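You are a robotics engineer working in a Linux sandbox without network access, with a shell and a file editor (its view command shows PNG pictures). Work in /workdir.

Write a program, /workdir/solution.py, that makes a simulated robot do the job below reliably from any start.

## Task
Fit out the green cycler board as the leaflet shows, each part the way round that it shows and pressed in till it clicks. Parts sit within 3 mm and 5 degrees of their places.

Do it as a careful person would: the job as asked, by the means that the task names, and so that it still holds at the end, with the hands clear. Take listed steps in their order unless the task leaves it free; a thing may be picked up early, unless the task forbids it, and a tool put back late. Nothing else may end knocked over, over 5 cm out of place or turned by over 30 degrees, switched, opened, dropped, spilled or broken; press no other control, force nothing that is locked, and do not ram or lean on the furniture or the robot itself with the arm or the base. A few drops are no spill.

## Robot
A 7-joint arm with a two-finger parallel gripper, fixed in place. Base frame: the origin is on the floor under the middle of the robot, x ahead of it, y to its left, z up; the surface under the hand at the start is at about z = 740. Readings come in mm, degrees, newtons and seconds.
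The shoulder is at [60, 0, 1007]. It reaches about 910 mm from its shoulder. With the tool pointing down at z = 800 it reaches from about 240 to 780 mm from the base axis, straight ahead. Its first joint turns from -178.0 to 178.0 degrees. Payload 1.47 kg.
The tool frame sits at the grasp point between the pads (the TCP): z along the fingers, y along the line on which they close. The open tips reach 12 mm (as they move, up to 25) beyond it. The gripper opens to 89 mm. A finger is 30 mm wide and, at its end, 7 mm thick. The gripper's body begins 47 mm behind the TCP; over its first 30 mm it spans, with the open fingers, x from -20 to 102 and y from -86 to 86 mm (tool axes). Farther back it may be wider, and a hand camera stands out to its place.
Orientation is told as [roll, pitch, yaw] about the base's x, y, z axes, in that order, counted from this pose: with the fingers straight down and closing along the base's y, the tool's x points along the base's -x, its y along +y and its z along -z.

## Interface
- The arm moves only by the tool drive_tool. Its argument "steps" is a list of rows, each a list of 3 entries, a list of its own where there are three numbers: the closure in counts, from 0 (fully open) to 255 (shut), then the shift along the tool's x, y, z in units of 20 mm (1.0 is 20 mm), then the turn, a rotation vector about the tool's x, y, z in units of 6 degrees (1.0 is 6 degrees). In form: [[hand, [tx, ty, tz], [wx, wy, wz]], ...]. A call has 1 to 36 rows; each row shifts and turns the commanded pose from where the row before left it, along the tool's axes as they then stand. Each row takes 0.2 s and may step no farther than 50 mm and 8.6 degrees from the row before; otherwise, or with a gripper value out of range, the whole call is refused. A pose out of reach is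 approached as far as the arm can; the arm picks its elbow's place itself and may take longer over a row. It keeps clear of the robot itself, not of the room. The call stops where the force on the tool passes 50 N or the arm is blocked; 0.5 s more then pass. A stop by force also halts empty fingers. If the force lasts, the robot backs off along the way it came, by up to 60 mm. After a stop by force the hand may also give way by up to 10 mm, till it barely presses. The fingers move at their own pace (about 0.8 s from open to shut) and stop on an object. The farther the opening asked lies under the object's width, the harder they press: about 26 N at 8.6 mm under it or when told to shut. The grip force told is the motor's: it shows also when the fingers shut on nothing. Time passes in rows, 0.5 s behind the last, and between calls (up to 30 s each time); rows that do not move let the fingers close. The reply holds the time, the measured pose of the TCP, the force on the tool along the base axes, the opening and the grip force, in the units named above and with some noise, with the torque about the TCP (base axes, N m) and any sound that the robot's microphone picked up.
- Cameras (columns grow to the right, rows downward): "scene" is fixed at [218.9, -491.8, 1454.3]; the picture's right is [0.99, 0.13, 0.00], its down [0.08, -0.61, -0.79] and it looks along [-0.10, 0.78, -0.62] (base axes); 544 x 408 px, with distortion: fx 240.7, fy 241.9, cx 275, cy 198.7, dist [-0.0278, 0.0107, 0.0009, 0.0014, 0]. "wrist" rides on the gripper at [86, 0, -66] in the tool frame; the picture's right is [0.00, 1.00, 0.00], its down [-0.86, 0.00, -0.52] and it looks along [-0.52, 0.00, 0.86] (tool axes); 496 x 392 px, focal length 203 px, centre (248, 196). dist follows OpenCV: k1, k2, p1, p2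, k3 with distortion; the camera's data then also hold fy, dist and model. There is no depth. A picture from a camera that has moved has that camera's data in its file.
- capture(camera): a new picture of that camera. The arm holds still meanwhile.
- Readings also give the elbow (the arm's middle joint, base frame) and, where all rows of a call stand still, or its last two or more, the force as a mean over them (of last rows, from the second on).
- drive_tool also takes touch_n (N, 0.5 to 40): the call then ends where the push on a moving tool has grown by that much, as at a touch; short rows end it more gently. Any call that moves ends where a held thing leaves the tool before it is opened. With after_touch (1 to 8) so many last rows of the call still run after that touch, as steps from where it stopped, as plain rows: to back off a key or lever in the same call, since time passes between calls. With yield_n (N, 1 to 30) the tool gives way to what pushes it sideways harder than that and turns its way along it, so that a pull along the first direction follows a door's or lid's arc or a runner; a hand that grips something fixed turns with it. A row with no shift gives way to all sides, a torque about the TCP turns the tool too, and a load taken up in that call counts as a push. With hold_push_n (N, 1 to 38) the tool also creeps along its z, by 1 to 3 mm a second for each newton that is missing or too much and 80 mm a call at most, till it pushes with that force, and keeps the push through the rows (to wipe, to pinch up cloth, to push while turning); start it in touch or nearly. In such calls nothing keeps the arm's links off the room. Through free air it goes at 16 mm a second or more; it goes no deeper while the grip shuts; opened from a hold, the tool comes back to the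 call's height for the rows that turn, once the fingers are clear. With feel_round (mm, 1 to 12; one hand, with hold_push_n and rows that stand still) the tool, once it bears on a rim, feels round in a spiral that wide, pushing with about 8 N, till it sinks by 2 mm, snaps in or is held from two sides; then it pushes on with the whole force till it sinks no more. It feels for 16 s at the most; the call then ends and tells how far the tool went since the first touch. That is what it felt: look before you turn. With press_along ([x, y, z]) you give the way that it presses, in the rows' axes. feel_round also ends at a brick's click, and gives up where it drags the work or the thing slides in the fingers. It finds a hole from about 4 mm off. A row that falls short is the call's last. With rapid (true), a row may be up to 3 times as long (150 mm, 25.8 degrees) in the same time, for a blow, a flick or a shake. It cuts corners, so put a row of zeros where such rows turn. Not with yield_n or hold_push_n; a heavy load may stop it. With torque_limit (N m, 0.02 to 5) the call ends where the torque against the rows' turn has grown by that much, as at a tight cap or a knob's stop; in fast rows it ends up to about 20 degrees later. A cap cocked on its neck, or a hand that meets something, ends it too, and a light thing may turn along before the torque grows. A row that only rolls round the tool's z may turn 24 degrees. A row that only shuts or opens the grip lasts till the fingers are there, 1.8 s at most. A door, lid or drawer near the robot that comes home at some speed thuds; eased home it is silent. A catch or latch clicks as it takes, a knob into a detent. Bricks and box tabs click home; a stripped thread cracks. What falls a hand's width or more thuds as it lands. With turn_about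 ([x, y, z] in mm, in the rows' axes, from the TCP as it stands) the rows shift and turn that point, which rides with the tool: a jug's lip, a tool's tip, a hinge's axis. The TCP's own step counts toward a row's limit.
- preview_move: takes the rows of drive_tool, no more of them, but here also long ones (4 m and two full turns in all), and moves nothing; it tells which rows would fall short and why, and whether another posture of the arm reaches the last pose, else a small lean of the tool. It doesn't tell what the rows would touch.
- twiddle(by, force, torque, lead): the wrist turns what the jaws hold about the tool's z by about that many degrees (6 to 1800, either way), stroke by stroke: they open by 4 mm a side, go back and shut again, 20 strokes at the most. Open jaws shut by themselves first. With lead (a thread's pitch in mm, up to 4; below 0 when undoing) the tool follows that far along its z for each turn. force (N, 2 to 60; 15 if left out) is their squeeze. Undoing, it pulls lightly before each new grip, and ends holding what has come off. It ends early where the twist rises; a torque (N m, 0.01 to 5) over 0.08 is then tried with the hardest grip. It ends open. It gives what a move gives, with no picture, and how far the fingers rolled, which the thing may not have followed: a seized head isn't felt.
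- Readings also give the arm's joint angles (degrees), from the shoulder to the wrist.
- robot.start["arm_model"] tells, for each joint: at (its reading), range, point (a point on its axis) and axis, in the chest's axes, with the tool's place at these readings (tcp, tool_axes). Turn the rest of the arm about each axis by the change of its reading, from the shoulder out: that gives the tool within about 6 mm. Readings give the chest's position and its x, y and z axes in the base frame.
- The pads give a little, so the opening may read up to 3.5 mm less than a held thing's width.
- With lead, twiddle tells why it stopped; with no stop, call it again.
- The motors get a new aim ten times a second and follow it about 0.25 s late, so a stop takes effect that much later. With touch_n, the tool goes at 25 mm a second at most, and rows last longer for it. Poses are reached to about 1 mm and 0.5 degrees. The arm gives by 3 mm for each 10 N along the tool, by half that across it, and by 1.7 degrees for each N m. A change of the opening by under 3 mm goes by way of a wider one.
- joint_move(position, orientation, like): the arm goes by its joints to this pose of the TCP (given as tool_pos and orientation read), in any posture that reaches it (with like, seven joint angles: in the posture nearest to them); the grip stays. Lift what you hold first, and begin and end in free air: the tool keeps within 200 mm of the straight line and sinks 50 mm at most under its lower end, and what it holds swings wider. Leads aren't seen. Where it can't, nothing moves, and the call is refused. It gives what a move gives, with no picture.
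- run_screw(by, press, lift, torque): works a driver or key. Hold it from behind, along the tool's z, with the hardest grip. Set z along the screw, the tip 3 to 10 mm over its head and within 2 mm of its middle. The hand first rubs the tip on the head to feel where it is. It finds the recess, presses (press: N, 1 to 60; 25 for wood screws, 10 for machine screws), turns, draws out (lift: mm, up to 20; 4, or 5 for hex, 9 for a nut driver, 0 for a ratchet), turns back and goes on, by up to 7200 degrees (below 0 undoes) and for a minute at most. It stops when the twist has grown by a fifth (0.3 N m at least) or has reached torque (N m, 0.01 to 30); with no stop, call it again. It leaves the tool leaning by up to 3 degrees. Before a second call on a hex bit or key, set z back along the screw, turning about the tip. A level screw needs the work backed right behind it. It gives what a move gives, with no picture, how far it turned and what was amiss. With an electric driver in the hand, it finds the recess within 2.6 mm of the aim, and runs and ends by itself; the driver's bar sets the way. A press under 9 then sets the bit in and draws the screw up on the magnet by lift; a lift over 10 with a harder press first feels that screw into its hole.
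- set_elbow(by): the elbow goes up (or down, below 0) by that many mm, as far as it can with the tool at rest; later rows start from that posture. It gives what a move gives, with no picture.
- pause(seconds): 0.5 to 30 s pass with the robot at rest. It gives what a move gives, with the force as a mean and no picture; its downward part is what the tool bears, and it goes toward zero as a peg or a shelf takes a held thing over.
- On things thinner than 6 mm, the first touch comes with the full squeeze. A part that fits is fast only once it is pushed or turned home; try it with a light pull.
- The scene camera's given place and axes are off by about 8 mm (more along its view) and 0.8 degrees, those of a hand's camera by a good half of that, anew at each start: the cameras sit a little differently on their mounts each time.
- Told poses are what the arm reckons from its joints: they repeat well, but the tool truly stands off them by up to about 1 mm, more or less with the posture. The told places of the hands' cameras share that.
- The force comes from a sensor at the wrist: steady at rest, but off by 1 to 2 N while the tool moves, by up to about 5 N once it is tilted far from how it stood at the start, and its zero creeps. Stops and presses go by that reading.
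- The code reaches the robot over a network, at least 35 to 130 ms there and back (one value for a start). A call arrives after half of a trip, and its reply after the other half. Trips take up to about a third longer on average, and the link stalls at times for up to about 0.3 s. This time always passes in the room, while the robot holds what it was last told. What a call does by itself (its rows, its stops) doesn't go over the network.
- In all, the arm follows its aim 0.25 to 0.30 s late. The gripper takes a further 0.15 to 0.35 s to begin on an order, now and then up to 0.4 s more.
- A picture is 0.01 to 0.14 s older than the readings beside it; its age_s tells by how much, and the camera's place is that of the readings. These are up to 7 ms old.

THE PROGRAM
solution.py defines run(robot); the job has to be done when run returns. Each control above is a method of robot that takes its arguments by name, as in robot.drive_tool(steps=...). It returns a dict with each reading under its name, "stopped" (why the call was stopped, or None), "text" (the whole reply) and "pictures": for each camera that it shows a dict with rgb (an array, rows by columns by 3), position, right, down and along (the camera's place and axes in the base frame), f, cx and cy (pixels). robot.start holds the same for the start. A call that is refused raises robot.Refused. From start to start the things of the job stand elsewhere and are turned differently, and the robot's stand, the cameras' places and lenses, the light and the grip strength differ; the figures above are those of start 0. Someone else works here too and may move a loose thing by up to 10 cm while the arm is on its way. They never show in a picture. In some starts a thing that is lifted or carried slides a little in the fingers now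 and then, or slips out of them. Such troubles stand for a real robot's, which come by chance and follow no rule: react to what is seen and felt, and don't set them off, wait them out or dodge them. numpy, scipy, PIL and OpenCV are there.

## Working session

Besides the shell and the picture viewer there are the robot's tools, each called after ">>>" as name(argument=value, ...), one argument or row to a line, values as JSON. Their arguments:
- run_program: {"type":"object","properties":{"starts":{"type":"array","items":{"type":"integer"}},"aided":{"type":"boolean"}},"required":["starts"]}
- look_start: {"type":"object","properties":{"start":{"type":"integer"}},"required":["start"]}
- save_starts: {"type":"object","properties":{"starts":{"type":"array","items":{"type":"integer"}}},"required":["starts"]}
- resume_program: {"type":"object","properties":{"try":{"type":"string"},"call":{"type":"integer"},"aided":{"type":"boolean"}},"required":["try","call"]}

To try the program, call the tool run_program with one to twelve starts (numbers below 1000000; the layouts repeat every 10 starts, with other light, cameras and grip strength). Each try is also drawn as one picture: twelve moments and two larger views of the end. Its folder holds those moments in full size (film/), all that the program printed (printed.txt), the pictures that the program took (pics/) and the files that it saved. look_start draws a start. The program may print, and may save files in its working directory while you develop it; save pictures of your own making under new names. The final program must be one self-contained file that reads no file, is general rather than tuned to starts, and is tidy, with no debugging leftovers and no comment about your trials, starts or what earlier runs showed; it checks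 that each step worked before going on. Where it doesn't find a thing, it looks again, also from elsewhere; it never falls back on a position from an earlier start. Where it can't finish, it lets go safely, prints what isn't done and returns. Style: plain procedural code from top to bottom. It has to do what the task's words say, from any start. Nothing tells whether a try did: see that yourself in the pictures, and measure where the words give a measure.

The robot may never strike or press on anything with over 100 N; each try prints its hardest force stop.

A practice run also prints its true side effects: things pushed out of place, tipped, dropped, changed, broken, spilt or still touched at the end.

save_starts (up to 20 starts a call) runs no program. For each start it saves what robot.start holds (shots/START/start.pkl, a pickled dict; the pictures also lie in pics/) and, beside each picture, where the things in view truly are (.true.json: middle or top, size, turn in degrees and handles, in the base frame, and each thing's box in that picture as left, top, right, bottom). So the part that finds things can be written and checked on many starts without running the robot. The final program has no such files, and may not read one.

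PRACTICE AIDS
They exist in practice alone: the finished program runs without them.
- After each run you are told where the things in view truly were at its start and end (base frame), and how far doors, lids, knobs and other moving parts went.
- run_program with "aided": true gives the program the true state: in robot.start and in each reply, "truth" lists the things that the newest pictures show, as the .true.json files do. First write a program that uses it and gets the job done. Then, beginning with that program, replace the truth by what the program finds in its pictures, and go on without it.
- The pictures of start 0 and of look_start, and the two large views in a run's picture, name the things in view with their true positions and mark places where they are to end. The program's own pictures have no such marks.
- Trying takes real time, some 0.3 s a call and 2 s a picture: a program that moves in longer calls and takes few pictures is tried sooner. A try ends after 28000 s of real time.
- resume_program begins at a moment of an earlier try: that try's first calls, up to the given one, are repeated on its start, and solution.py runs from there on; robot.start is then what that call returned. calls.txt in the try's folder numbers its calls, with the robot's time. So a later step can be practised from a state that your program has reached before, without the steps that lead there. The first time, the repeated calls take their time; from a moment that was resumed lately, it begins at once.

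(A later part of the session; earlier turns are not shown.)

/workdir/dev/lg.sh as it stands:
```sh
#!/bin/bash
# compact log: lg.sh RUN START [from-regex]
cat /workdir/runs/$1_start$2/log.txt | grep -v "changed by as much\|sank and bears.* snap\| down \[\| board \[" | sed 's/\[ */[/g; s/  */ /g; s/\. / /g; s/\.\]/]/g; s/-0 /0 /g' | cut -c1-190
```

View /tmp/a.png

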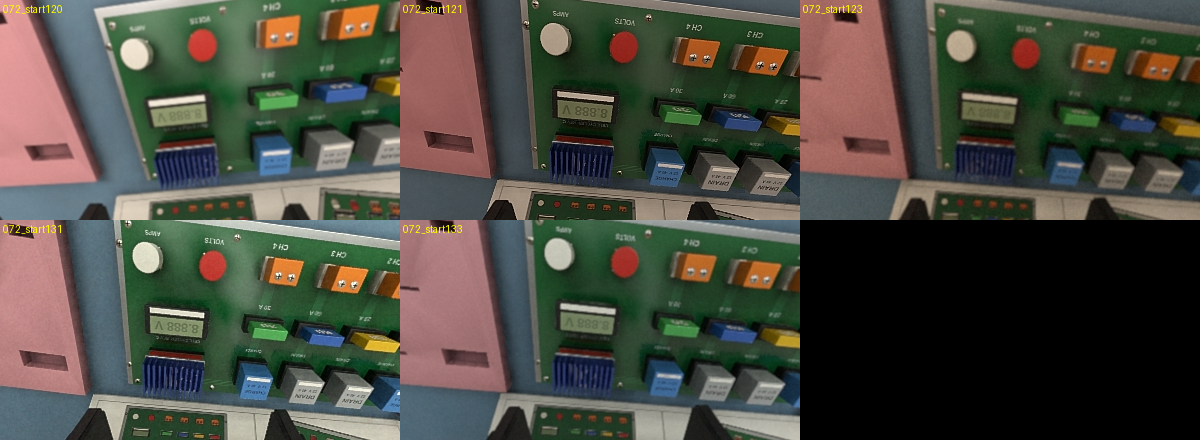

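```bash
cd /workdir && dev/lg.sh 072 133 | awk '$1>400 && $1<580'; echo; dev/lg.sh 072 123 | awk '$1>400 && $1<570'; echo; dev/lg.sh 072 123 | awk '$1>900 && $1<990'; echo;  dev/lg.sh 072 121 | awk '$1>640 && $1<900'
```

```text
 415 #37 in hand [0 -0.3 0 ] c0.38 e0.55 [-2.8 0.1 4 ] c1.49 e0.62 [-3.3 -0.2 6.4] c1.51 e0.67 0.7 0 
 422 #37 touch [0.8 -0.1 10.1 0.2 0.3 -0.2] [0.7 -0.1 0.6] 0
 426 #37 felt [1 -1.1 -0.6 1.8 0.2 -0.9] [0.8 -0.1 1 ] 1
 431 #38 standing [0.2 0 0.1 -180 ] c1.10 e0.68
 431 #38 ==== step 6 blue fuse
 431 #38 plan blue fuse 15.4 rest [-181 -66 7] t89 y20 tilt 6.0 0.0 [48 42] carry 2.6 press inf
 442 #39 track [0.3 0 0 0.1] c0.82 e0.65
 442 #39 refit blue fuse 5 [-181 -66 7] t89 y20 c0.77 e0.61 lead 0.26
 451 #39 > stopped in row 1: the held thing left the tool None [-0.9 -2.3 1.5] 20.9
 452 #39 shut 20.9 31.9 [-0.7 -2.4 1.4]
 467 #40 refit blue fuse 1 [-181 -64 5] t90 y8 c0.87 e0.76 lead 0.42
 475 #41 refit blue fuse 2 [-182 -63 4] t90 y8 c0.87 e0.67 lead 0.20
 475 #41 pinch blue fuse [-182 -63 4] t90 y8 1.9 w21 tilt 15
 484 #42 track [-0.1 0.3 0.3 0.4] c0.86 e0.73
 501 #43 in hand [-0.1 0 -0.1] c0.64 e0.44 [-3.4 0 4 ] c0.70 e0.72 [-5.1 -0.1 5.7] c0.71 e0.71 0.3 0 
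 509 #44 track [0 0.1 0 0.2] c0.34 e0.19
 521 #45 refit blue fuse 1 [-268 53 19] t91 y151 c0.75 e0.86 lead 0.19
 529 #46 refit blue fuse 2 [-269 52 21] t91 y151 c0.68 e0.71 lead 0.16
 529 #46 plan blue fuse 8.6 seat [-269 52 21] t91 y151 tilt 61.0 30.0 [39 39] carry 2.0 press 5.4
 538 #47 track [0.7 -0.9 0.1 0.5] c0.74 e0.61
 560 #48 in hand [0.1 0.4 0 ] c1.37 e0.45 [-3 0.4 4 ] c1.39 e0.59 [-5.6 0.2 6.9] c1.43 e0.53 0.7 0 
 567 #48 touch [0.4 -0.4 6.9 0.1 -0.1 -0.2] [1.6 0.8 -1.8] 0
 570 #48 felt [0.4 -0.5 0 1.2 -0.1 -0.1] [0 0.5 0.8] 1
 576 #49 standing [0 0 0.1 0 ] c0.69 e0.85
 576 #49 ==== step 7 green fuse
 576 #49 plan green fuse 9.3 seat [-45 -149 5] t90 y-26 tilt 50.0 40.0 [39 39] carry 2.2 press 5.8

 413 #37 in hand [-0.1 0.1 0 ] c1.35 e0.51 [-3.5 0.3 4 ] c1.51 e0.62 [-4.2 0.2 5.3] c1.52 e0.83 0.6 0 
 416 #37 touch [0.3 -0.3 9.5 0.3 0.2 -0.2] [0.5 0.1 -0.6] 0
 420 #37 felt [0 -1.3 -0.6 2.2 -0.1 -1 ] [0 -0.2 1 ] 1
 425 #38 standing [0 0 -0.2 -180 ] c1.23 e0.69
 425 #38 ==== step 6 blue fuse
 425 #38 plan blue fuse 15.5 rest [-181 -67 7] t88 y-160 tilt 6.0 0.0 [48 42] carry 2.6 press inf
 436 #39 track [0 0.3 -0.2 0.1] c0.79 e0.59
 436 #39 refit blue fuse 5 [-181 -67 7] t88 y20 c0.74 e0.55 lead 0.14
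 445 #39 shut 21.3 31.9 [-2.6 -3 3.8]
 461 #40 refit blue fuse 1 [-181 -64 6] t89 y6 c0.82 e0.73 lead 0.26
 469 #41 refit blue fuse 2 [-182 -62 4] t90 y7 c0.81 e0.59 lead 0.18
 469 #41 pinch blue fuse [-182 -62 4] t90 y7 1.2 w21 tilt 0
 478 #42 track [0.2 0.5 0.2 0.5] c0.71 e0.63
 484 #42 shut 22.4 21.0 [-0.4 -0.5 4 ]
 494 #43 in hand [0 0 0] c0.21 e0.03 [-0.9 0 4 ] c0.06 e0.16 [-6.8 0 3.6] c0.68 e0.28 2.1 0 slid
 502 #44 track [0.2 0.5 0.3 0.2] c0.50 e0.29
 514 #45 refit blue fuse 1 [-270 40 19] t91 y-33 c0.66 e0.80 lead 0.19
 522 #46 refit blue fuse 2 [-271 39 22] t92 y147 c0.60 e0.66 lead 0.18
 522 #46 plan blue fuse 9.9 seat [-271 39 22] t92 y147 tilt 63.0 30.0 [39 39] carry 2.3 press 6.7
 530 #47 track [-0.1 0.3 -0.1 0.2] c0.72 e0.66
 549 #48 in hand [-0.1 -0.1 0 ] c1.39 e0.40 [-3.8 -0.2 4 ] c1.42 e0.52 [-2.7 -0.2 2.7] c1.39 e0.61 0.5 0 
 555 #48 touch [-0.2 -0.3 7.2 -0.2 -0.2 0.3] [1.6 -0.1 -2 ] 0
 558 #48 felt [0.6 -0.8 -0.1 2.2 0.4 0.5] [-0.4 0 0.2] 1
 564 #49 standing [0.1 0 -0.3 0 ] c0.65 e0.73
 564 #49 ==== step 7 green fuse
 564 #49 plan green fuse 10.9 seat [-44 -150 5] t90 y154 tilt 40.0 50.0 [39 39] carry 2.1 press 6.0

 904 #76 track [0 0.1 -0.1 0.5] c1.23 e0.48
 904 #76 refit heat sink 5 [319 55 17] t3 y-1 c1.10 e0.50 lead 0.34
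 927 #77 in hand [-0.3 -0.1 -0.2] c2.15 e0.50 [0.8 0.1 4 ] c2.33 e0.48 [-4 -0.1 6.7] c2.54 e0.56 3.4 1 
 935 #77 touch [0.4 0.3 0.9 0.6 0.1 0 ] [0 0.1 1 ] 0
 938 #77 > None snap [-8.2 -0.8 13.7] 33.9
 938 #77 pushed [0.4 0.6 -0.3 0.6 0 0 ] [-8.2 -0.8 13.7] 1
 947 #78 standing [0 -0.1 2.6 0 ] c1.90 e0.48
 963 #78 pressed on [-0.7 -0.3 0.2 -0.2 0 0.1] [-10.3 -0.7 19.5] 14 13
 969 #79 standing [0.1 0 1.8 -179.8] c2.07 e0.48
 969 #79 ==== step 14 display
 969 #79 plan display 11.5 rest [295 203 8] t4 y-172 tilt 54.0 50.0 [65 66] carry 1.9 press 19.3
 983 #80 track [-0.1 0.1 -0.5 0.2] c2.03 e0.68
 983 #80 refit display 5 [295 204 7] t6 y-172 c1.33 e0.64 lead 0.54

 645 #56 refit converter 4 [322 78 17] t1 y-88 c0.94 e0.78 lead 0.11
 645 #56 pry [322 70 35] t180 y-178
 657 #56 pinch 20 80.8 [0 0.2 4.3 1 -0.3 0.2] [-6.2 -0.8 14.6]
 662 #56 pinch 10 70.0 [-1 2 0.6 0.5 -0.4 -0.2] [0.7 0.6 11.6]
 667 #56 pinch 4 65.5 [0.2 3.2 0 0.4 -0.4 -0.2] [0.7 3 12.5]
 681 #57 refit converter 1 [321 73 17] t0 y-91 c0.89 e0.81 lead 0.11
 690 #58 refit converter 2 [321 73 17] t0 y-91 c1.06 e0.72 lead 0.10
 700 #59 refit converter 3 [321 73 17] t0 y-92 c1.01 e0.72 lead 0.10
 709 #60 refit converter 4 [321 73 17] t0 y-91 c0.93 e0.76 lead 0.11
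 709 #60 plan converter 4.8 rest [321 73 17] t0 y-91 tilt 0.0 0.0 [68 68] carry 0.7 press 1.2
 716 #61 track [0.2 -0.1 0.3 0.4] c1.24 e0.70
 744 #62 in hand [0.1 -0.3 0.1] c1.36 e0.57 [-3.7 0.2 3.9] c1.32 e0.39 [2.1 -0.2 1.6] c1.42 e0.41 0.3 0 
 752 #63 track [0.4 0.8 1.2 0.8] c1.20 e0.58
 852 #81 stock 17 27 [-0.2 -0.2 3.8 0.1 -0.3 -0.3] ['[-277 -23 -0] t0 y0', '[284 -26 -0] t0 y177']
 852 #81 ==== step 0 blue relay
 852 #81 plan blue relay 1.2 seat [-369 143 10] t1 y79 tilt 10.0 10.0 [37 37] carry 0.6 press 1.0
 889 #82 track [0.3 -0.1 0 0.8] c1.07 e0.75
 889 #82 refit blue relay 5 [-368 143 10] t1 y79 c0.98 e0.70 lead 0.36
```

```bash
cd /workdir && cat src/a_shapes.py src/b_edges.py src/c_hand.py | grep -v '#DEV$'
```

```text
"""Fits out the cycler board: finds the parts with the hand camera, stands them up where needed and presses them home.

Poses are 4 x 4 matrices in mm. The board's frame has x to the right, y to the back and z = 0 on the bench.
A part's frame has the same axes when the part is fitted, and its origin in the face that it sits on.
"""
import functools
import heapq
import itertools
from types import SimpleNamespace

import cv2
import numpy as np
from scipy import ndimage
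from scipy.optimize import least_squares
from scipy.spatial import ConvexHull
from scipy.spatial.transform import Rotation

UP = np.array([0.0, 0.0, 1.0])
PRINTS = {"dark print": -0.12, "light print": 0.15}
S = SimpleNamespace()


# ---------------------------------------------------------------- poses

def unit(v):
    v = np.asarray(v, float)
    return v / np.maximum(np.linalg.norm(v, axis=-1, keepdims=True), 1e-9)


def pose(R=None, p=(0, 0, 0)):
    T = np.eye(4)
    T[:3, :3] = np.eye(3) if R is None else R
    T[:3, 3] = p
    return T


def turn(axis, degrees):
    axis = np.eye(3)["xyz".index(axis)] if isinstance(axis, str) else unit(axis)
    return pose(Rotation.from_rotvec(axis * np.radians(degrees)).as_matrix())


def shift(x, y=0.0, z=0.0):
    return pose(p=x if np.ndim(x) else (x, y, z))


def inv(T):
    return np.linalg.inv(T)


def apply(T, points):
    return np.asarray(points, float) @ np.swapaxes(T[..., :3, :3], -1, -2) + (T[..., None, :3, 3] if T.ndim > 2 else T[:3, 3])


def angle_between(A, B):
    cosine = ((A[..., :3, :3] * B[..., :3, :3]).sum((-1, -2)) - 1) / 2
    return np.degrees(np.arccos(np.clip(cosine, -1, 1)))


def nudged(T, step):
    """T moved by a shift and a rotation vector, both in its own axes."""
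    step = np.asarray(step, float)
    D = np.zeros(step.shape[:-1] + (4, 4))
    D[..., :3, :3] = Rotation.from_rotvec(step[..., 3:]).as_matrix()
    D[..., :3, 3] = step[..., :3]
    D[..., 3, 3] = 1
    return T @ D


def offset(A, B):
    """The step for which nudged(A, step) is B."""
    D = inv(A) @ B
    return np.concatenate([D[..., :3, 3], Rotation.from_matrix(D[..., :3, :3]).as_rotvec()], -1)


# ---------------------------------------------------------------- shapes

def box(x, y, wide, deep, low, high, paint, kind="box"):
    """A block (or an upright cylinder, kind "round"); a flat one is a mark on the face that it lies in."""
    return SimpleNamespace(mid=np.array([x, y, (low + high) / 2]), half=np.array([wide, deep, high - low]) / 2, paint=paint, kind=kind)


def disc(x, y, across, low, high, paint):
    return box(x, y, across, across, low, high, paint, "round")


def spread(half, step):
    n = max(1, int(round(2 * half / step)))
    return ((np.arange(n) + 0.5) / n * 2 - 1) * half


def is_mark(piece):
    return piece.half.min() == 0


def outward(mark, body):
    k = int(np.argmin(mark.half))
    return np.eye(3)[k] * np.sign(mark.mid[k] - body.mid[k])


def edge_samples(pieces, step):
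    """Rows of point, direction, the normals of the two faces that meet there, whether it shows only as an outline, and piece."""
    rows = []
    for n, b in enumerate(pieces):
        face = outward(b, pieces[0]) if is_mark(b) else None
        if b.paint in PRINTS:
            continue
        if b.kind == "round":
            for a in spread(np.pi, min(step / b.half[0], 0.8)):
                out, along = np.array([np.cos(a), np.sin(a), 0]), np.array([-np.sin(a), np.cos(a), 0])
                for s in (1, -1) if face is None else (0,):
                    normals = (s * UP, out) if face is None else (face, face)
                    rows.append([*(b.mid + out * b.half + s * UP * b.half), *along, *normals[0], *normals[1], 0, n])
            for a in spread(np.pi, 0.2) if face is None else ():
                before, out, after = (np.array([np.cos(a + d), np.sin(a + d), 0]) for d in (-np.pi / 31, 0, np.pi / 31))
                rows += [[*(b.mid + out * b.half + z * UP), *UP, *before, *after, 1, n] for z in spread(b.half[2] - 1, step)]
            continue
        for k in range(3):
            e, u, v = np.roll(np.eye(3), -k, 0)
            if b.half[k] < 1.2:
                continue
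            for su in (1, -1) if u @ b.half else (0,):
                for sv in (1, -1) if v @ b.half else (0,):
                    normals = (su * u, sv * v) if face is None else (face, face)
                    corner = b.mid + (su * u + sv * v) * b.half
                    rows += [[*(corner + t * e), *e, *normals[0], *normals[1], 0, n] for t in spread(b.half[k] - 0.8, step)]
    return np.array(rows)


def skin_samples(pieces, step):
    """Rows of point, normal, area, face number and piece, over all outer faces."""
    rows = []
    for n, b in enumerate(pieces):
        if is_mark(b):
            continue
        for k in (2,) if b.kind == "round" else range(3):
            e, u, v = np.roll(np.eye(3), -k, 0)
            us, vs = spread(u @ b.half, step), spread(v @ b.half, step)
            area = 4 * (u @ b.half) * (v @ b.half) / len(us) / len(vs)
            rows += [[*(b.mid + s * e * b.half + i * u + j * v), *(s * e), area, n * 20 + 2 * k + (s > 0), n]
                     for s in (1, -1) for i in us for j in vs if b.kind == "box" or np.hypot(i, j) < b.half[0]]
        for a in spread(np.pi, step / b.half[0]) if b.kind == "round" else ():
            out = np.array([np.cos(a), np.sin(a), 0])
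            rows += [[*(b.mid + out * b.half + z * UP), *out, step ** 2, n * 20 + 6 + int((a + np.pi) * 2), n] for z in spread(b.half[2], step)]
    rows = np.array(rows)
    for n, b in enumerate(pieces):
        if is_mark(b):
            d = np.abs(rows[:, :3] - b.mid)
            on = (d <= b.half + 0.01).all(1) & ((b.kind == "box") | (np.hypot(d[:, 0], d[:, 1]) < b.half[0]))
            rows[on, 8] = n
    return rows


def blocks_of(pieces, inner=False):
    """Middles and half sizes of the solid pieces; a cylinder counts as the block round it, or the one inside it."""
    solid = [b for b in pieces if not is_mark(b)]
    return np.array([b.mid for b in solid]), np.array([b.half * ([0.7, 0.7, 1] if inner and b.kind == "round" else 1) for b in solid])


def corners_of(mids, halves):
    signs = np.array([(x, y, z) for x in (-1, 1) for y in (-1, 1) for z in (-1, 1)])
    return (np.reshape(mids, (-1, 1, 3)) + signs * np.reshape(halves, (-1, 1, 3))).reshape(-1, 3)


def model(pieces, step=2.5, **facts):
    return SimpleNamespace(pieces=pieces, solids=[b for b in pieces if not is_mark(b)], edges=edge_samples(pieces, step),
                           inner=blocks_of(pieces, True), corners=corners_of(*blocks_of(pieces)), **facts)


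# ---------------------------------------------------------------- cameras and edges

def camera_pose(picture):
    axes = np.stack([picture["right"], picture["down"], picture["along"]], 1)
    return pose(Rotation.from_matrix(axes).as_matrix(), picture["position"])


def project(view, points):
    """Pixel and depth of points that are given in the camera's axes."""
    depth = points[..., 2]
    return points[..., :2] / np.maximum(depth, 1e-3)[..., None] * view.f + view.centre, depth


def in_picture(view, pixels, depth, border=3):
    rows, columns = view.rgb.shape[:2]
    return (depth > 10) & (pixels.min(-1) > border) & (pixels[..., 0] < columns - 1 - border) & (pixels[..., 1] < rows - 1 - border)


def lookup(image, pixels):
    flat = np.clip(pixels.reshape(-1, 2), -9, 9999).astype(np.float32)
    padded = np.concatenate([flat, np.zeros((1024 - len(flat) % 1024, 2), np.float32)]).reshape(-1, 1024, 2)
    found = cv2.remap(image, padded, None, cv2.INTER_LINEAR, borderMode=cv2.BORDER_REPLICATE)
    return found.reshape((-1,) + image.shape[2:])[:len(flat)].reshape(pixels.shape[:-1] + image.shape[2:])


def nearest(image, pixels):
    rows, columns = image.shape[:2]
    return image[(pixels[..., 1] + 0.5).clip(0, rows - 1).astype(int), (pixels[..., 0] + 0.5).clip(0, columns - 1).astype(int)]


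def blocked(points, eye, mids, halves):
    """Whether the lines from the points to the eye pass through any of these blocks, all in one frame."""
    ray = (eye - points).astype(np.float32)
    ray[np.abs(ray) < 1e-4] = 1e-4
    scale, points = 1 / ray, points.astype(np.float32)
    start = 0.5 / np.sqrt((ray * ray).sum(-1))
    hit = np.zeros(ray.shape[:-1], bool)
    for mid, half in zip(np.float32(mids), np.float32(halves) - np.float32(0.1)):
        middle, reach = (mid - points) * scale, half * np.abs(scale)
        enter, leave = middle - reach, middle + reach
        enter = np.maximum(np.maximum(enter[..., 0], enter[..., 1]), np.maximum(enter[..., 2], start))
        hit |= enter < np.minimum(np.minimum(leave[..., 0], leave[..., 1]), np.minimum(leave[..., 2], 1))
    return hit


def edge_terms(view, shape, Ts, seen, reach):
    """For each pose in Ts and each edge sample: how many pixels off the picture's edge lies, its strength, and the slope of that
    distance to a step of the pose."""
    E = shape.edges
    M = inv(view.cam) @ Ts
    which, sample = np.nonzero(seen)
    R = M[which, :3, :3]
    point = np.einsum("nij,nj->ni", R, E[sample, :3]) + M[which, :3, 3]
    pixel, depth = project(view, point)
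    plane = np.cross(point, np.einsum("nij,nj->ni", R, E[sample, 3:6]))
    normal = unit(plane[:, :2])
    steps = np.arange(-reach - 1, reach + 1.5) * (1.0 if reach > 3 else 0.7)
    slopes = lookup(view.slopes, pixel[:, None] + steps[:, None] * normal[:, None])
    across = slopes[..., :3] * normal[:, None, :1] + slopes[..., 3:] * normal[:, None, 1:]
    strength = np.sqrt(np.maximum(2 * (across ** 2).sum(-1) - (slopes ** 2).sum(-1), 1e-9))
    inner = strength[:, 1:-1]
    peaks = np.where((inner >= strength[:, :-2]) & (inner >= strength[:, 2:]), inner / (inner + 0.03), 0)
    merit = peaks * np.exp(-0.5 * (steps[1:-1] / (0.8 * reach)) ** 2)
    best, rows = merit.argmax(1), np.arange(len(point))
    a, b, c = (strength[rows, best + k] for k in range(3))
    distance = steps[best + 1] + (steps[1] - steps[0]) * np.clip(0.5 * (c - a) / np.maximum(2 * b - a - c, 1e-6), -0.5, 0.5)
    pull = np.column_stack([normal, -(normal * point[:, :2]).sum(1) / depth]) * (view.f / depth)[:, None]
    own = np.einsum("nji,nj->ni", R, pull)
    return SimpleNamespace(which=which, sample=sample, distance=distance, weight=peaks[rows, best], pixel=pixel, normal=normal,
                           slope=np.hstack([own, np.cross(E[sample, :3], own)]), camera_slope=-np.hstack([pull, np.cross(point, pull)]))


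def edges_seen(view, shape, Ts):
    """Which edge samples face the camera, at each pose, with nothing in front of them."""
    E, M = shape.edges, inv(view.cam) @ Ts
    eye = inv(M)[:, None, :3, 3]
    pixel, depth = project(view, apply(M, E[:, :3]))
    toward = unit(eye - E[:, :3])
    one, two = (toward * E[:, 6:9]).sum(-1), (toward * E[:, 9:12]).sum(-1)
    facing = np.where(E[:, 12] > 0, one * two < 0, np.maximum(one, two) > 0.12) & (np.abs((toward * E[:, 3:6]).sum(-1)) < 0.95)
    return facing & in_picture(view, pixel, depth) & (nearest(view.depth, pixel) > depth - 3) & ~blocked(E[None, :, :3], eye, *shape.inner)


def slopes_of(rgb):
    smooth = cv2.GaussianBlur(np.sqrt(rgb.astype(np.float32) / 255), (0, 0), 0.7)
    grey = smooth.mean(2, keepdims=True)
    smooth = grey + 1.6 * (smooth - grey)
    return np.dstack([cv2.Scharr(smooth, cv2.CV_32F, 1, 0), cv2.Scharr(smooth, cv2.CV_32F, 0, 1)]) / 32


def refine(views, shape, Ts, reaches, prior=None):
    """Moves each pose until the shape's edges lie on those in the views. prior is a pose and the weights of a step from it."""
    damping = np.diag([0.05] * 3 + [8.0] * 3)
    for n, reach in enumerate(reaches):
        if n % 3 == 0:
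            seen = [edges_seen(view, shape, Ts) for view in views]
        H, g = np.tile(damping * reach, (len(Ts), 1, 1)), np.zeros((len(Ts), 6))
        for view, mask in zip(views, seen):
            if mask.any():
                t = edge_terms(view, shape, Ts, mask, reach)
                weighted = t.slope * (t.weight ** 2 / (1 + (t.distance / (0.4 * reach)) ** 2) ** 2)[:, None]
                present, first = np.unique(t.which, return_index=True)
                H[present] += np.add.reduceat(weighted[:, :, None] * t.slope[:, None], first)
                g[present] += np.add.reduceat(weighted * t.distance[:, None], first)
        if prior is not None:
            H += prior[1]
            g += offset(Ts, prior[0]) @ prior[1]
        Ts = nudged(Ts, np.linalg.solve(H, g[..., None])[..., 0])
    return Ts


def edge_support(views, shape, Ts):
    """For each pose, how many of its edge samples are borne out by the views, and how many should show."""
    found, count = np.zeros(len(Ts)), np.zeros(len(Ts))
    for view in views:
        seen = edges_seen(view, shape, Ts)
        if seen.any():
            t = edge_terms(view, shape, Ts, seen, 2)
            found += np.bincount(t.which, np.minimum(1, 1.5 * t.weight) * np.exp(-0.5 * (t.distance / 0.6) ** 2), len(Ts))
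            count += seen.sum(1)
    return found, count


# ---------------------------------------------------------------- the hand

def fingertip(opening):
    """How far the tips reach beyond the TCP: the fingers swing on 55 mm links."""
    return np.sqrt(55 ** 2 - (opening / 2 - 9) ** 2) - 29.9


def finger_outlines(opening):
    """Half width and outline (y and z in the tool's frame) of a finger's plate, its rib, and its two links."""
    y, z = opening / 2, fingertip(opening)
    return [(15, [(y, z), (y + 6.3, z), (y + 6.3, z - 40), (y, z - 40)]),
            (8.5, [(y + 6, z - 11.5), (y + 14, z - 11.5), (y + 14, z - 42), (y + 6, z - 42)]),
            (18, [(y + 3, z - 44), (y + 14, z - 38), (y + 34, z - 60), (42, -95), (12, -76)]),
            (9, [(y + 14, z - 40), (y + 33, z - 56), (y + 47, z - 75), (45, -95), (35, -70)])]


def hand_depths(view):
    """A depth picture of the hand, to tell what it hides."""
    depths = np.full(view.rgb.shape[:2], 1e6, np.float32)
    to_camera = inv(view.cam) @ view.tool
    for wide, outline in finger_outlines(view.opening)[::-1]:
        for side in (1, -1):
            pixel, _ = project(view, apply(to_camera, [(x, side * y, z) for x in (-wide, wide) for y, z in outline]))
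            cv2.fillConvexPoly(depths, cv2.convexHull(np.int32(pixel.round())), 1.0)
    pixel, _ = project(view, apply(to_camera, (22, 0, -47)))
    depths[int(pixel[1]):] = 1
    return cv2.erode(depths, np.ones((5, 5), np.uint8))
```

```bash
cd /workdir && cat src/d_board.py src/d_parts.py src/e_arm.py | grep -v '#DEV$'
```

```text
# ---------------------------------------------------------------- the board

COLUMNS = (-125, -75, -25, 25)
HEIGHT_TRUST = 5


def board_pieces():
    pieces = [box(0, 0, 309.6, 159.6, 14.4, 16, "board"), box(0, 0, 329.5, 174, 0, 5.5, "steel")]
    for x in COLUMNS:
        pieces += [box(x, 45, 30.6, 30.6, 16, 27.2, "black"), box(x, -8, 35.6, 14.8, 16, 28.2, "black"), box(x, -55, 26.2, 18.4, 16, 25.2, "white"),
                   box(x, -55, 18.5, 8, 25.2, 25.2, "black"), box(x, 54, 7.5, 2, 27.2, 27.2, "black")]
        pieces += [box(x + 8 * s, 42, 2, 7.5, 27.2, 27.2, "black") for s in (1, -1)]
        pieces += [box(x + 8.5 * s, -8, 8.8, 2.7, 28.2, 28.2, "black") for s in (1, -1)]
    pieces += [box(105, 47, 57.6, 35.7, 16, 24.2, "black"), box(105, -6, 50.3, 20.3, 16, 24.3, "white"), box(105, -6, 33, 3.2, 24.3, 24.3, "black")]
    for x in (80, 130):
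        pieces += [box(x, -53, 16.3, 16.3, 16, 23.1, "steel"), disc(x, -53, 5.4, 23.1, 34, "steel")]
    return pieces


BOARD = model(board_pieces(), 3)
ROUGH_BOARD = model([b for b in board_pieces() if not is_mark(b) and b.kind == "box"], 7)


def from_above(view, points, image):
    """What a picture shows at these places in the room, and whether it shows them at all."""
    local = apply(inv(view.cam), points)
    if view.lens is not None:
        r2 = ((local[..., :2] / np.maximum(local[..., 2:], 1e-3)) ** 2).sum(-1, keepdims=True).clip(0, 4)
        local[..., :2] *= 1 + view.lens[0] * r2 + view.lens[1] * r2 ** 2
    pixel, depth = project(view, local)
    return lookup(image, pixel), in_picture(view, pixel, depth) & (nearest(view.depth, pixel) > depth - 3)


def search_board(views, height, middle, span, cell):
    """The board's rough pose from its pattern of green, black and white, and the share of that pattern that was seen."""
    grid = np.arange(-span, span + 1, cell, dtype=float)
    points = np.dstack([*np.meshgrid(grid + middle[0], grid + middle[1]), np.full((len(grid),) * 2, height + 22.0)])
    total, count = np.zeros(points.shape[:2] + (2,), np.float32), np.zeros(points.shape[:2], np.float32)
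    for view in views:
        rgb = np.log(view.rgb.astype(np.float32) + 8)
        green = np.clip((rgb[..., 1] - np.maximum(rgb[..., 0], rgb[..., 2]) - 0.16) / 0.1, -1, 1)
        light = np.clip((rgb.mean(2) - np.median(rgb.mean(2)) + 0.3) / 0.4, -1, 1) * (1 - green) / 2
        found, seen = from_above(view, points, np.dstack([green, light]))
        total += found * seen[..., None]
        count += seen
    total /= np.maximum(count, 1)[..., None]
    local = np.arange(-int(205 / cell), int(205 / cell) + 1) * float(cell)
    x, y = np.meshgrid(local, local)
    best = (-1, None)
    for yaw in np.arange(0, 360, 3.0):
        u, v = apply(turn("z", -yaw), np.dstack([x, y, 0 * x])).transpose(2, 0, 1)[:2]
        pattern = np.zeros(x.shape + (2,), np.float32)
        pattern[(abs(u) < 182) & (abs(v) < 105), 0] = -1
        for b in ROUGH_BOARD.pieces[:1] + ROUGH_BOARD.pieces[2:]:
            inside = (abs(u - b.mid[0]) < b.half[0]) & (abs(v - b.mid[1]) < b.half[1])
            pattern[inside] = {"board": (1, 0), "black": (-1.5, -1.5)}.get(b.paint, (-1.5, 2))
        score = sum(cv2.filter2D(total[..., k], -1, pattern[..., k], borderType=cv2.BORDER_CONSTANT) for k in (0, 1)) / np.abs(pattern).sum()
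        if score.max() > best[0]:
            row, column = np.unravel_index(score.argmax(), score.shape)
            best = (float(score.max()), shift(points[row, column] - 22 * UP) @ turn("z", yaw))
    return best[1], best[0]


def board_in_view(view, rough):
    """The board's pose by one picture alone, and the share of its edges that the picture bears out."""
    view.slopes, (rough, _) = slopes_of(view.rgb), search_board([view], rough[2, 3], rough[:2, 3], 240, 3)
    toward = unit(view.cam[:3, 3] - rough[:3, 3])
    Ts = np.array([shift(toward * d) @ rough @ shift(x, y) for d in (-14, -7, 0, 7, 14) for x, y in ((0, 0), (4, 0), (-4, 0), (0, 4), (0, -4))])
    Ts = refine([view], ROUGH_BOARD, Ts, [9, 9, 7, 5, 4, 3])
    found, count = edge_support([view], ROUGH_BOARD, Ts)
    Ts = refine([view], BOARD, Ts[[np.argmax(found)]], [3, 2, 2])
    found, count = edge_support([view], BOARD, Ts)
    return Ts[0], found[0] / max(count[0], 200)


def calibrate(views, boards, height):
    """The board's level pose, and the correction to the hand camera's told place, that agree with the board's pose in each view."""
    corners = np.array([(x, y, 22) for x in (-140, 140) for y in (-65, 65)], float)
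    seen = [apply(inv(view.cam) @ T, corners) for view, T in zip(views, boards)]

    def unpack(x):
        return shift(x[:3]) @ turn("z", x[3]), nudged(np.eye(4), x[4:])

    def misfit(x):
        board, mount = unpack(x)
        gaps = [(apply(view.told @ mount, points) - apply(board, corners)).ravel() for view, points in zip(views, seen)]
        return np.concatenate(gaps + [x[4:7] / 20, x[7:] * 3, [(x[2] - height) / 5]])

    first = np.r_[boards[0][:3, 3], np.degrees(np.arctan2(boards[0][1, 0], boards[0][0, 0])), np.zeros(6)]
    board, mount = unpack(least_squares(misfit, first, loss="soft_l1", x_scale=[1] * 7 + [0.005] * 3).x)
    free = [0, 1, 2, 5, 6, 7, 8, 9, 10, 11]
    for reach in (4, 3, 3, 2, 2, 2):
        H, g = np.eye(12) * 0.02, np.zeros(12)
        H[2, 2], g[2] = HEIGHT_TRUST, HEIGHT_TRUST * (height - board[2, 3])
        for view in views:
            view.cam = view.told @ mount
            t = edge_terms(view, BOARD, board[None], edges_seen(view, BOARD, board[None]), reach)
            J = np.hstack([t.slope, t.camera_slope])
            weighted = J * (t.weight ** 2 / (1 + (t.distance / (0.4 * reach)) ** 2) ** 2)[:, None]
            H += weighted.T @ J
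            g += weighted.T @ t.distance
        step = np.zeros(12)
        step[free] = np.linalg.solve(H[np.ix_(free, free)], g[free])
        board, mount = nudged(board, step[:6]), nudged(mount, step[6:])
    return board, mount


# ---------------------------------------------------------------- the parts

def relay(paint):
    return [box(0, 0, 26.7, 26.7, 0, 25.8, paint), box(0, -10.5, 22.4, 3.4, 25.8, 25.8, "white"), box(0, 3.5, 19, 3.5, 25.8, 25.8, "dark print"),
            box(8, -3, 1.2, 6.5, -10, 0, "brass"), box(-8, -3, 1.2, 6.5, -10, 0, "brass"), box(0, 9, 6.5, 1.2, -10, 0, "brass")]


def fuse(paint):
    return ([box(0, 0, 28.8, 8.8, 0, 20.9, paint)] + [box(0, y, 14, 0, 8, 18, "light print") for y in (-4.4, 4.4)]
            + [box(x, 0, 8, 1.6, -11, 0, "steel") for x in (-8.4, 8.4)])


def terminal_block():
    return ([box(0, 0, 21.7, 16.7, 0, 17.8, "orange"), box(0, 0, 18, 7, -8, 0, "orange")]
            + [box(x, -8.35, 6, 0, 5, 13, "black") for x in (-5, 5)] + [disc(x, 3, 5.6, 17.8, 17.8, "steel") for x in (-5, 5)])


def converter():
    return ([box(0, 0, 57.8, 35.8, 0, 13, "steel"), box(0, -17.9, 52, 0, 1.5, 11, "red"), box(0, -8.7, 27, 5.5, 13, 13, "dark print")]
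            + [box(x, 0, 4.3, 4.3, 13, 13, "black") for x in (-20, 20)] + [box(x, y, 2, 2, -7, 0, "brass") for x, y in ((-22, 0), (22, 8), (22, -8))])


def heat_sink():
    return ([box(0, 0, 56, 34, 0, 16, "navy")] + [box(x, 0, 3.6, 3.6, -7, 0, "navy") for x in (-20, 20)]
            + [box(4.95 * (k + 0.5), 0, 1.6, 6, 16, 16, "navy") for k in range(-5, 5)]
            + [box(4.95 * (k + 0.5), 0, 1.6, 32, 16, 16, "light print") for k in range(-5, 5)])


def display():
    return [box(0, 0, 55.8, 25.8, 0, 14, "black"), box(0, 3.1, 48, 15.6, 14, 14, "screen"), box(0, -9.3, 48, 4.5, 14, 14, "white"),
            box(0, 0, 32, 2.5, -7, 0, "brass")]


def knob(paint):
    return [disc(0, 0, 19.8, 0, 17, paint), disc(0, 0, 6, 0, 0, "black")]


def marks_of(pieces, skin):
    """For each paint that stands out on a face: that paint, its skin samples, and the plain ones next to them."""
    paints, marks = np.array([b.paint if is_mark(b) else "" for b in pieces])[skin[:, 8].astype(int)], []
    for paint, face in sorted(set(zip(paints, skin[:, 7]))):
        mark = (paints == paint) & (skin[:, 7] == face)
        if paint not in ("", pieces[0].paint):
            near = np.linalg.norm(skin[:, None, :3] - skin[mark, :3], axis=2).min(1) < 4
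            marks.append((paint, mark, near & (paints == "") & (skin[:, 7] == face)))
    return marks


def part_model(name, pieces, fits):
    """fits: the turns about its axis, in degrees, that leave a part looking the same."""
    body, low = pieces[0], min(b.mid[2] - b.half[2] for b in pieces)
    shape = model(pieces, name=name, fits=fits, body=body, paint=body.paint, pins=-low, height=2 * body.half[2], round=body.kind == "round")
    shape.entry = 11 if shape.round else shape.pins
    shape.skins = [skin_samples(pieces, step) for step in (np.sqrt(np.prod(body.half) ** (2 / 3) / 9), 1.7)]
    shape.marks = marks_of(pieces, shape.skins[1])
    edges = edge_samples(shape.solids, 6)
    shape.rim = np.float32(edges[edges[:, 12] == 0, :3])
    return shape


BLUE_RELAY, GREY_RELAY = (part_model(f"{name} relay", relay(paint), (0,)) for name, paint in (("blue", "sky"), ("grey", "grey")))
FUSES = [part_model(f"{paint} fuse", fuse(paint), (0, 180)) for paint in ("red", "yellow", "blue", "green")]
TERMINAL = part_model("terminal block", terminal_block(), (0,))
CONVERTER = part_model("converter", converter(), (0,))
HEAT_SINK = part_model("heat sink", heat_sink(), (0, 180))
DISPLAY = part_model("display", display(), (0,))
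KNOBS = [part_model(f"{paint} knob", knob(paint), tuple(range(0, 360, 30))) for paint in ("red", "white")]

KINDS = [BLUE_RELAY, TERMINAL, HEAT_SINK, KNOBS[0], *FUSES, DISPLAY, GREY_RELAY, CONVERTER, KNOBS[1]]

# The leaflet's steps in their order: each part with its place on the board.
STEPS = ([(shape, (x, 45, 28)) for shape, x in zip((BLUE_RELAY, GREY_RELAY, GREY_RELAY, BLUE_RELAY), COLUMNS)]
         + [(shape, (x, -8, 28.7)) for shape, x in zip(FUSES, COLUMNS)]
         + [(TERMINAL, (x, -55, 26.4)) for x in COLUMNS]
         + [(CONVERTER, (105, 47, 24.8)), (HEAT_SINK, (105, 47, 37.9)), (DISPLAY, (105, -6, 25))]
         + [(shape, (x, -53, 24)) for shape, x in zip(KNOBS, (80, 130))])

HOLDER = model([box(0, 0, 160, 240, 0, 17, "foam")], 4)
HOLDER_EDGE = HOLDER.corners.max(0)

# What stands fixed round the board, in the board's frame: the leaflet, the wall, the row of instruments and the poster behind them.
BACKDROP = [(model([box(0, 75, 422, 153, 0, 320, None)], 99), shift(0, 108.5, 1) @ turn("x", -33)),
            (model([box(0, 50, 1300, 100, 0, 480, None)], 99), shift(0, 301)),
            (model([box(-130, 50, 260, 100, 0, 110, None)], 99), shift(-421, 66)),
            (model([box(-130, 38, 260, 76, 0, 400, None)], 99), shift(-421, 226))]
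BENCH = ((-492, 396), (-190, 298))
BENCH_HEIGHT = 740


# ---------------------------------------------------------------- the arm

FINGERS_DOWN = np.diag([-1.0, 1.0, -1.0])
CAMERA_IN_TOOL = (86.4, 0, -66.2)
COUNTS, OPENINGS = (255, 220, 190, 160, 130, 100, 50, 0), (0, 11.9, 22.7, 32.8, 43.9, 54, 72, 88.9)


def read_arm(start):
    arm, chest = start["arm_model"], pose(np.array(start["chest axes"]).T, start["chest position"])
    axes = unit(np.array(arm["axis"]) @ chest[:3, :3].T)
    tool = chest @ pose(Rotation.from_matrix(np.array(arm["tool_axes"]).T).as_matrix(), arm["tcp"])
    return SimpleNamespace(at=np.radians(arm["at"]), range=np.radians(arm["range"]), points=apply(chest, arm["point"]), axes=axes,
                           cross=np.cross(np.eye(3), axes[:, None]), tool=tool)


def forward(joints):
    """For each row of joint angles: the tool's pose, and a point and the direction of each joint's axis."""
    arm = S.arm
    T, points, axes = np.tile(np.eye(4), (len(joints), 1, 1)), [], []
    for k, change in enumerate((joints - arm.at).T[:, :, None, None]):
        points.append(T[:, :3, :3] @ arm.points[k] + T[:, :3, 3])
        axes.append(T[:, :3, :3] @ arm.axes[k])
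        T[:, :3, :3] = T[:, :3, :3] @ (np.eye(3) + np.sin(change) * arm.cross[k] + (1 - np.cos(change)) * (arm.cross[k] @ arm.cross[k]))
        T[:, :3, 3] = points[-1] - T[:, :3, :3] @ arm.points[k]
    return T @ arm.tool, np.stack(points, 1), np.stack(axes, 1)


def bearing_of(tools):
    return np.arctan2(tools[:, 1, 3] - S.arm.points[0, 1], tools[:, 0, 3] - S.arm.points[0, 0])


def from_column(tools):
    """How far the wrist behind each tool pose is from the column that the arm stands on."""
    wrist = tools[:, :3, 3] - 270 * tools[:, :3, 2] - S.arm.points[0]
    return np.hypot(np.linalg.norm(wrist[:, :2], axis=1), wrist[:, 2].clip(0))


def solve_joints(tools, joints, rounds=40):
    """Joint angles near the given ones that reach the tool poses with the elbow up, and whether they do."""
    bearing = bearing_of(tools)
    low, high = (S.arm.range + (0.12, -0.12)).T
    for n in range(rounds):
        reached, points, axes = forward(joints)
        turned = Rotation.from_matrix(tools[:, :3, :3] @ reached[:, :3, :3].transpose(0, 2, 1)).as_rotvec()
        error = np.hstack([(tools - reached)[:, :3, 3] / 300, turned])
        J = np.concatenate([np.cross(axes, reached[:, None, :3, 3] - points) / 300, axes], 2)
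        wish = np.zeros_like(joints)
        if n < rounds - 8:
            wish[:, 0], wish[:, 2] = 0.2 * (bearing - joints[:, 0]), -0.2 * joints[:, 2]
        for _ in range(2):
            rest = error[..., None] - J.transpose(0, 2, 1) @ wish[..., None]
            step = wish + (J @ np.linalg.solve(J.transpose(0, 2, 1) @ J + 1e-3 * np.eye(6), rest))[..., 0]
            J[((joints <= low) & (step < 0)) | ((joints >= high) & (step > 0))] = 0
        step *= 0.5 / np.maximum(np.abs(step).max(1, keepdims=True), 0.5)
        joints = np.clip(joints + step, low, high)
    return joints, (np.linalg.norm(error, axis=1) < 2e-3) & (from_column(tools) > 200)


def strain(joints, tools):
    """How far postures are from plain ones: the elbow over the line to the tool, the joints clear of their stops, the wrist clear of the column."""
    near_stops = (0.45 - np.abs(joints[..., None] - S.arm.range)).clip(0).sum((1, 2)) + (-0.5 - joints[:, 5]).clip(0) + 4 * (joints[:, 3] - 2.8).clip(0)
    twisted = (joints[:, 0] - bearing_of(tools)) ** 2 + 0.3 * joints[:, 2] ** 2 + 0.1 * joints[:, 4] ** 2
    return twisted + 2 * near_stops + (290 - from_column(tools)).clip(0) / 8


def postures(tools):
    """A plain posture for each tool pose, and whether there is one."""
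    seeds = np.array([[[bearing, 0, 0, 1.6, 0, 1.4, roll] for roll in (-1.8, 1.8)] for bearing in bearing_of(tools)])
    joints, good = solve_joints(np.repeat(tools, 2, 0), seeds.reshape(-1, 7))
    best = np.where(good, strain(joints, np.repeat(tools, 2, 0)), np.inf).reshape(-1, 2).argmin(1) + 2 * np.arange(len(tools))
    return joints[best], good[best]


def take_reading(reply):
    S.tool = pose(Rotation.from_euler("xyz", reply["orientation"], degrees=True).as_matrix() @ FINGERS_DOWN, reply["tool_pos"] + S.bias)
    S.joints, S.opening, S.force, S.torque = np.radians(reply["joint angles"]), reply["opening"], np.array(reply["ft_force"]), np.array(reply["ft_torque"])
    heard, S.stopped = str(reply.get("heard")), reply["stopped"] or ""
    S.latched += heard.count("snap") + heard.count("click") - heard.count("pop")
    S.jolts += "passed its limit" in S.stopped or "blocked" in S.stopped
    return reply


def rows_through(goals, stride):
    rows, here = [], S.tool
    for goal in goals:
        whole = offset(here, goal)
        n = int(max(1, np.ceil(np.linalg.norm(whole[:3]) / stride), np.ceil(np.degrees(np.linalg.norm(whole[3:])) / 8)))
        between = nudged(here, np.arange(n + 1)[:, None] / n * whole)
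        rows += [[S.closure, (step[:3] / 20).tolist(), (np.degrees(step[3:]) / 6).tolist()] for step in offset(between[:-1], between[1:])] + still(1)
        here = goal
    return rows


def still(count):
    return [[S.closure, [0, 0, 0], [0, 0, 0]]] * count


def drive(rows, **options):
    for first in range(0, len(rows), 36):
        reply = take_reading(S.robot.drive_tool(steps=rows[first:first + 36], **options))
        if reply["stopped"]:
            break
    return reply


def move(*goals, stride=30, **options):
    """Takes the tool through these poses on straight lines."""
    return drive(rows_through(goals, stride), **options)


def settle(goal, within=0.3):
    """Takes out what is left between the tool and a pose that it has all but reached."""
    for _ in range(4):
        left = offset(S.tool, goal)
        if np.linalg.norm(left[:3]) < within and np.degrees(np.linalg.norm(left[3:])) < within:
            break
        move(goal)


def aim_opening(width):
    S.closure = int(round(np.interp(width, OPENINGS, COUNTS)))


def set_opening(width):
    aim_opening(width)
    drive(still(1))
    drive(still(2))


def swing(goal, joints):
    angles = Rotation.from_matrix(goal[:3, :3] @ FINGERS_DOWN).as_euler("xyz", degrees=True)
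    return take_reading(S.robot.joint_move(position=(goal[:3, 3] - S.bias).tolist(), orientation=angles.tolist(), like=np.degrees(joints).tolist()))


def photograph():
    drive(still(1))
    return view_of(S.robot.capture(camera="wrist")["pictures"]["wrist"])


def view_of(picture):
    """A picture of the hand camera, made ready for measuring. The tool's readings are brought into line with the camera's place."""
    S.pictures += 1
    drift = (picture["position"] - apply(S.tool, CAMERA_IN_TOOL)).clip(-2, 2) / min(S.pictures, 10)
    S.bias, S.tool = S.bias + drift, shift(drift) @ S.tool
    view = SimpleNamespace(rgb=picture["rgb"], f=picture["f"], centre=np.array([picture["cx"], picture["cy"]]) - 0.5, lens=None,
                           told=camera_pose(picture), tool=S.tool, opening=S.opening)
    view.cam = view.told @ S.mount
    view.depth = hand_depths(view)
    return view
```

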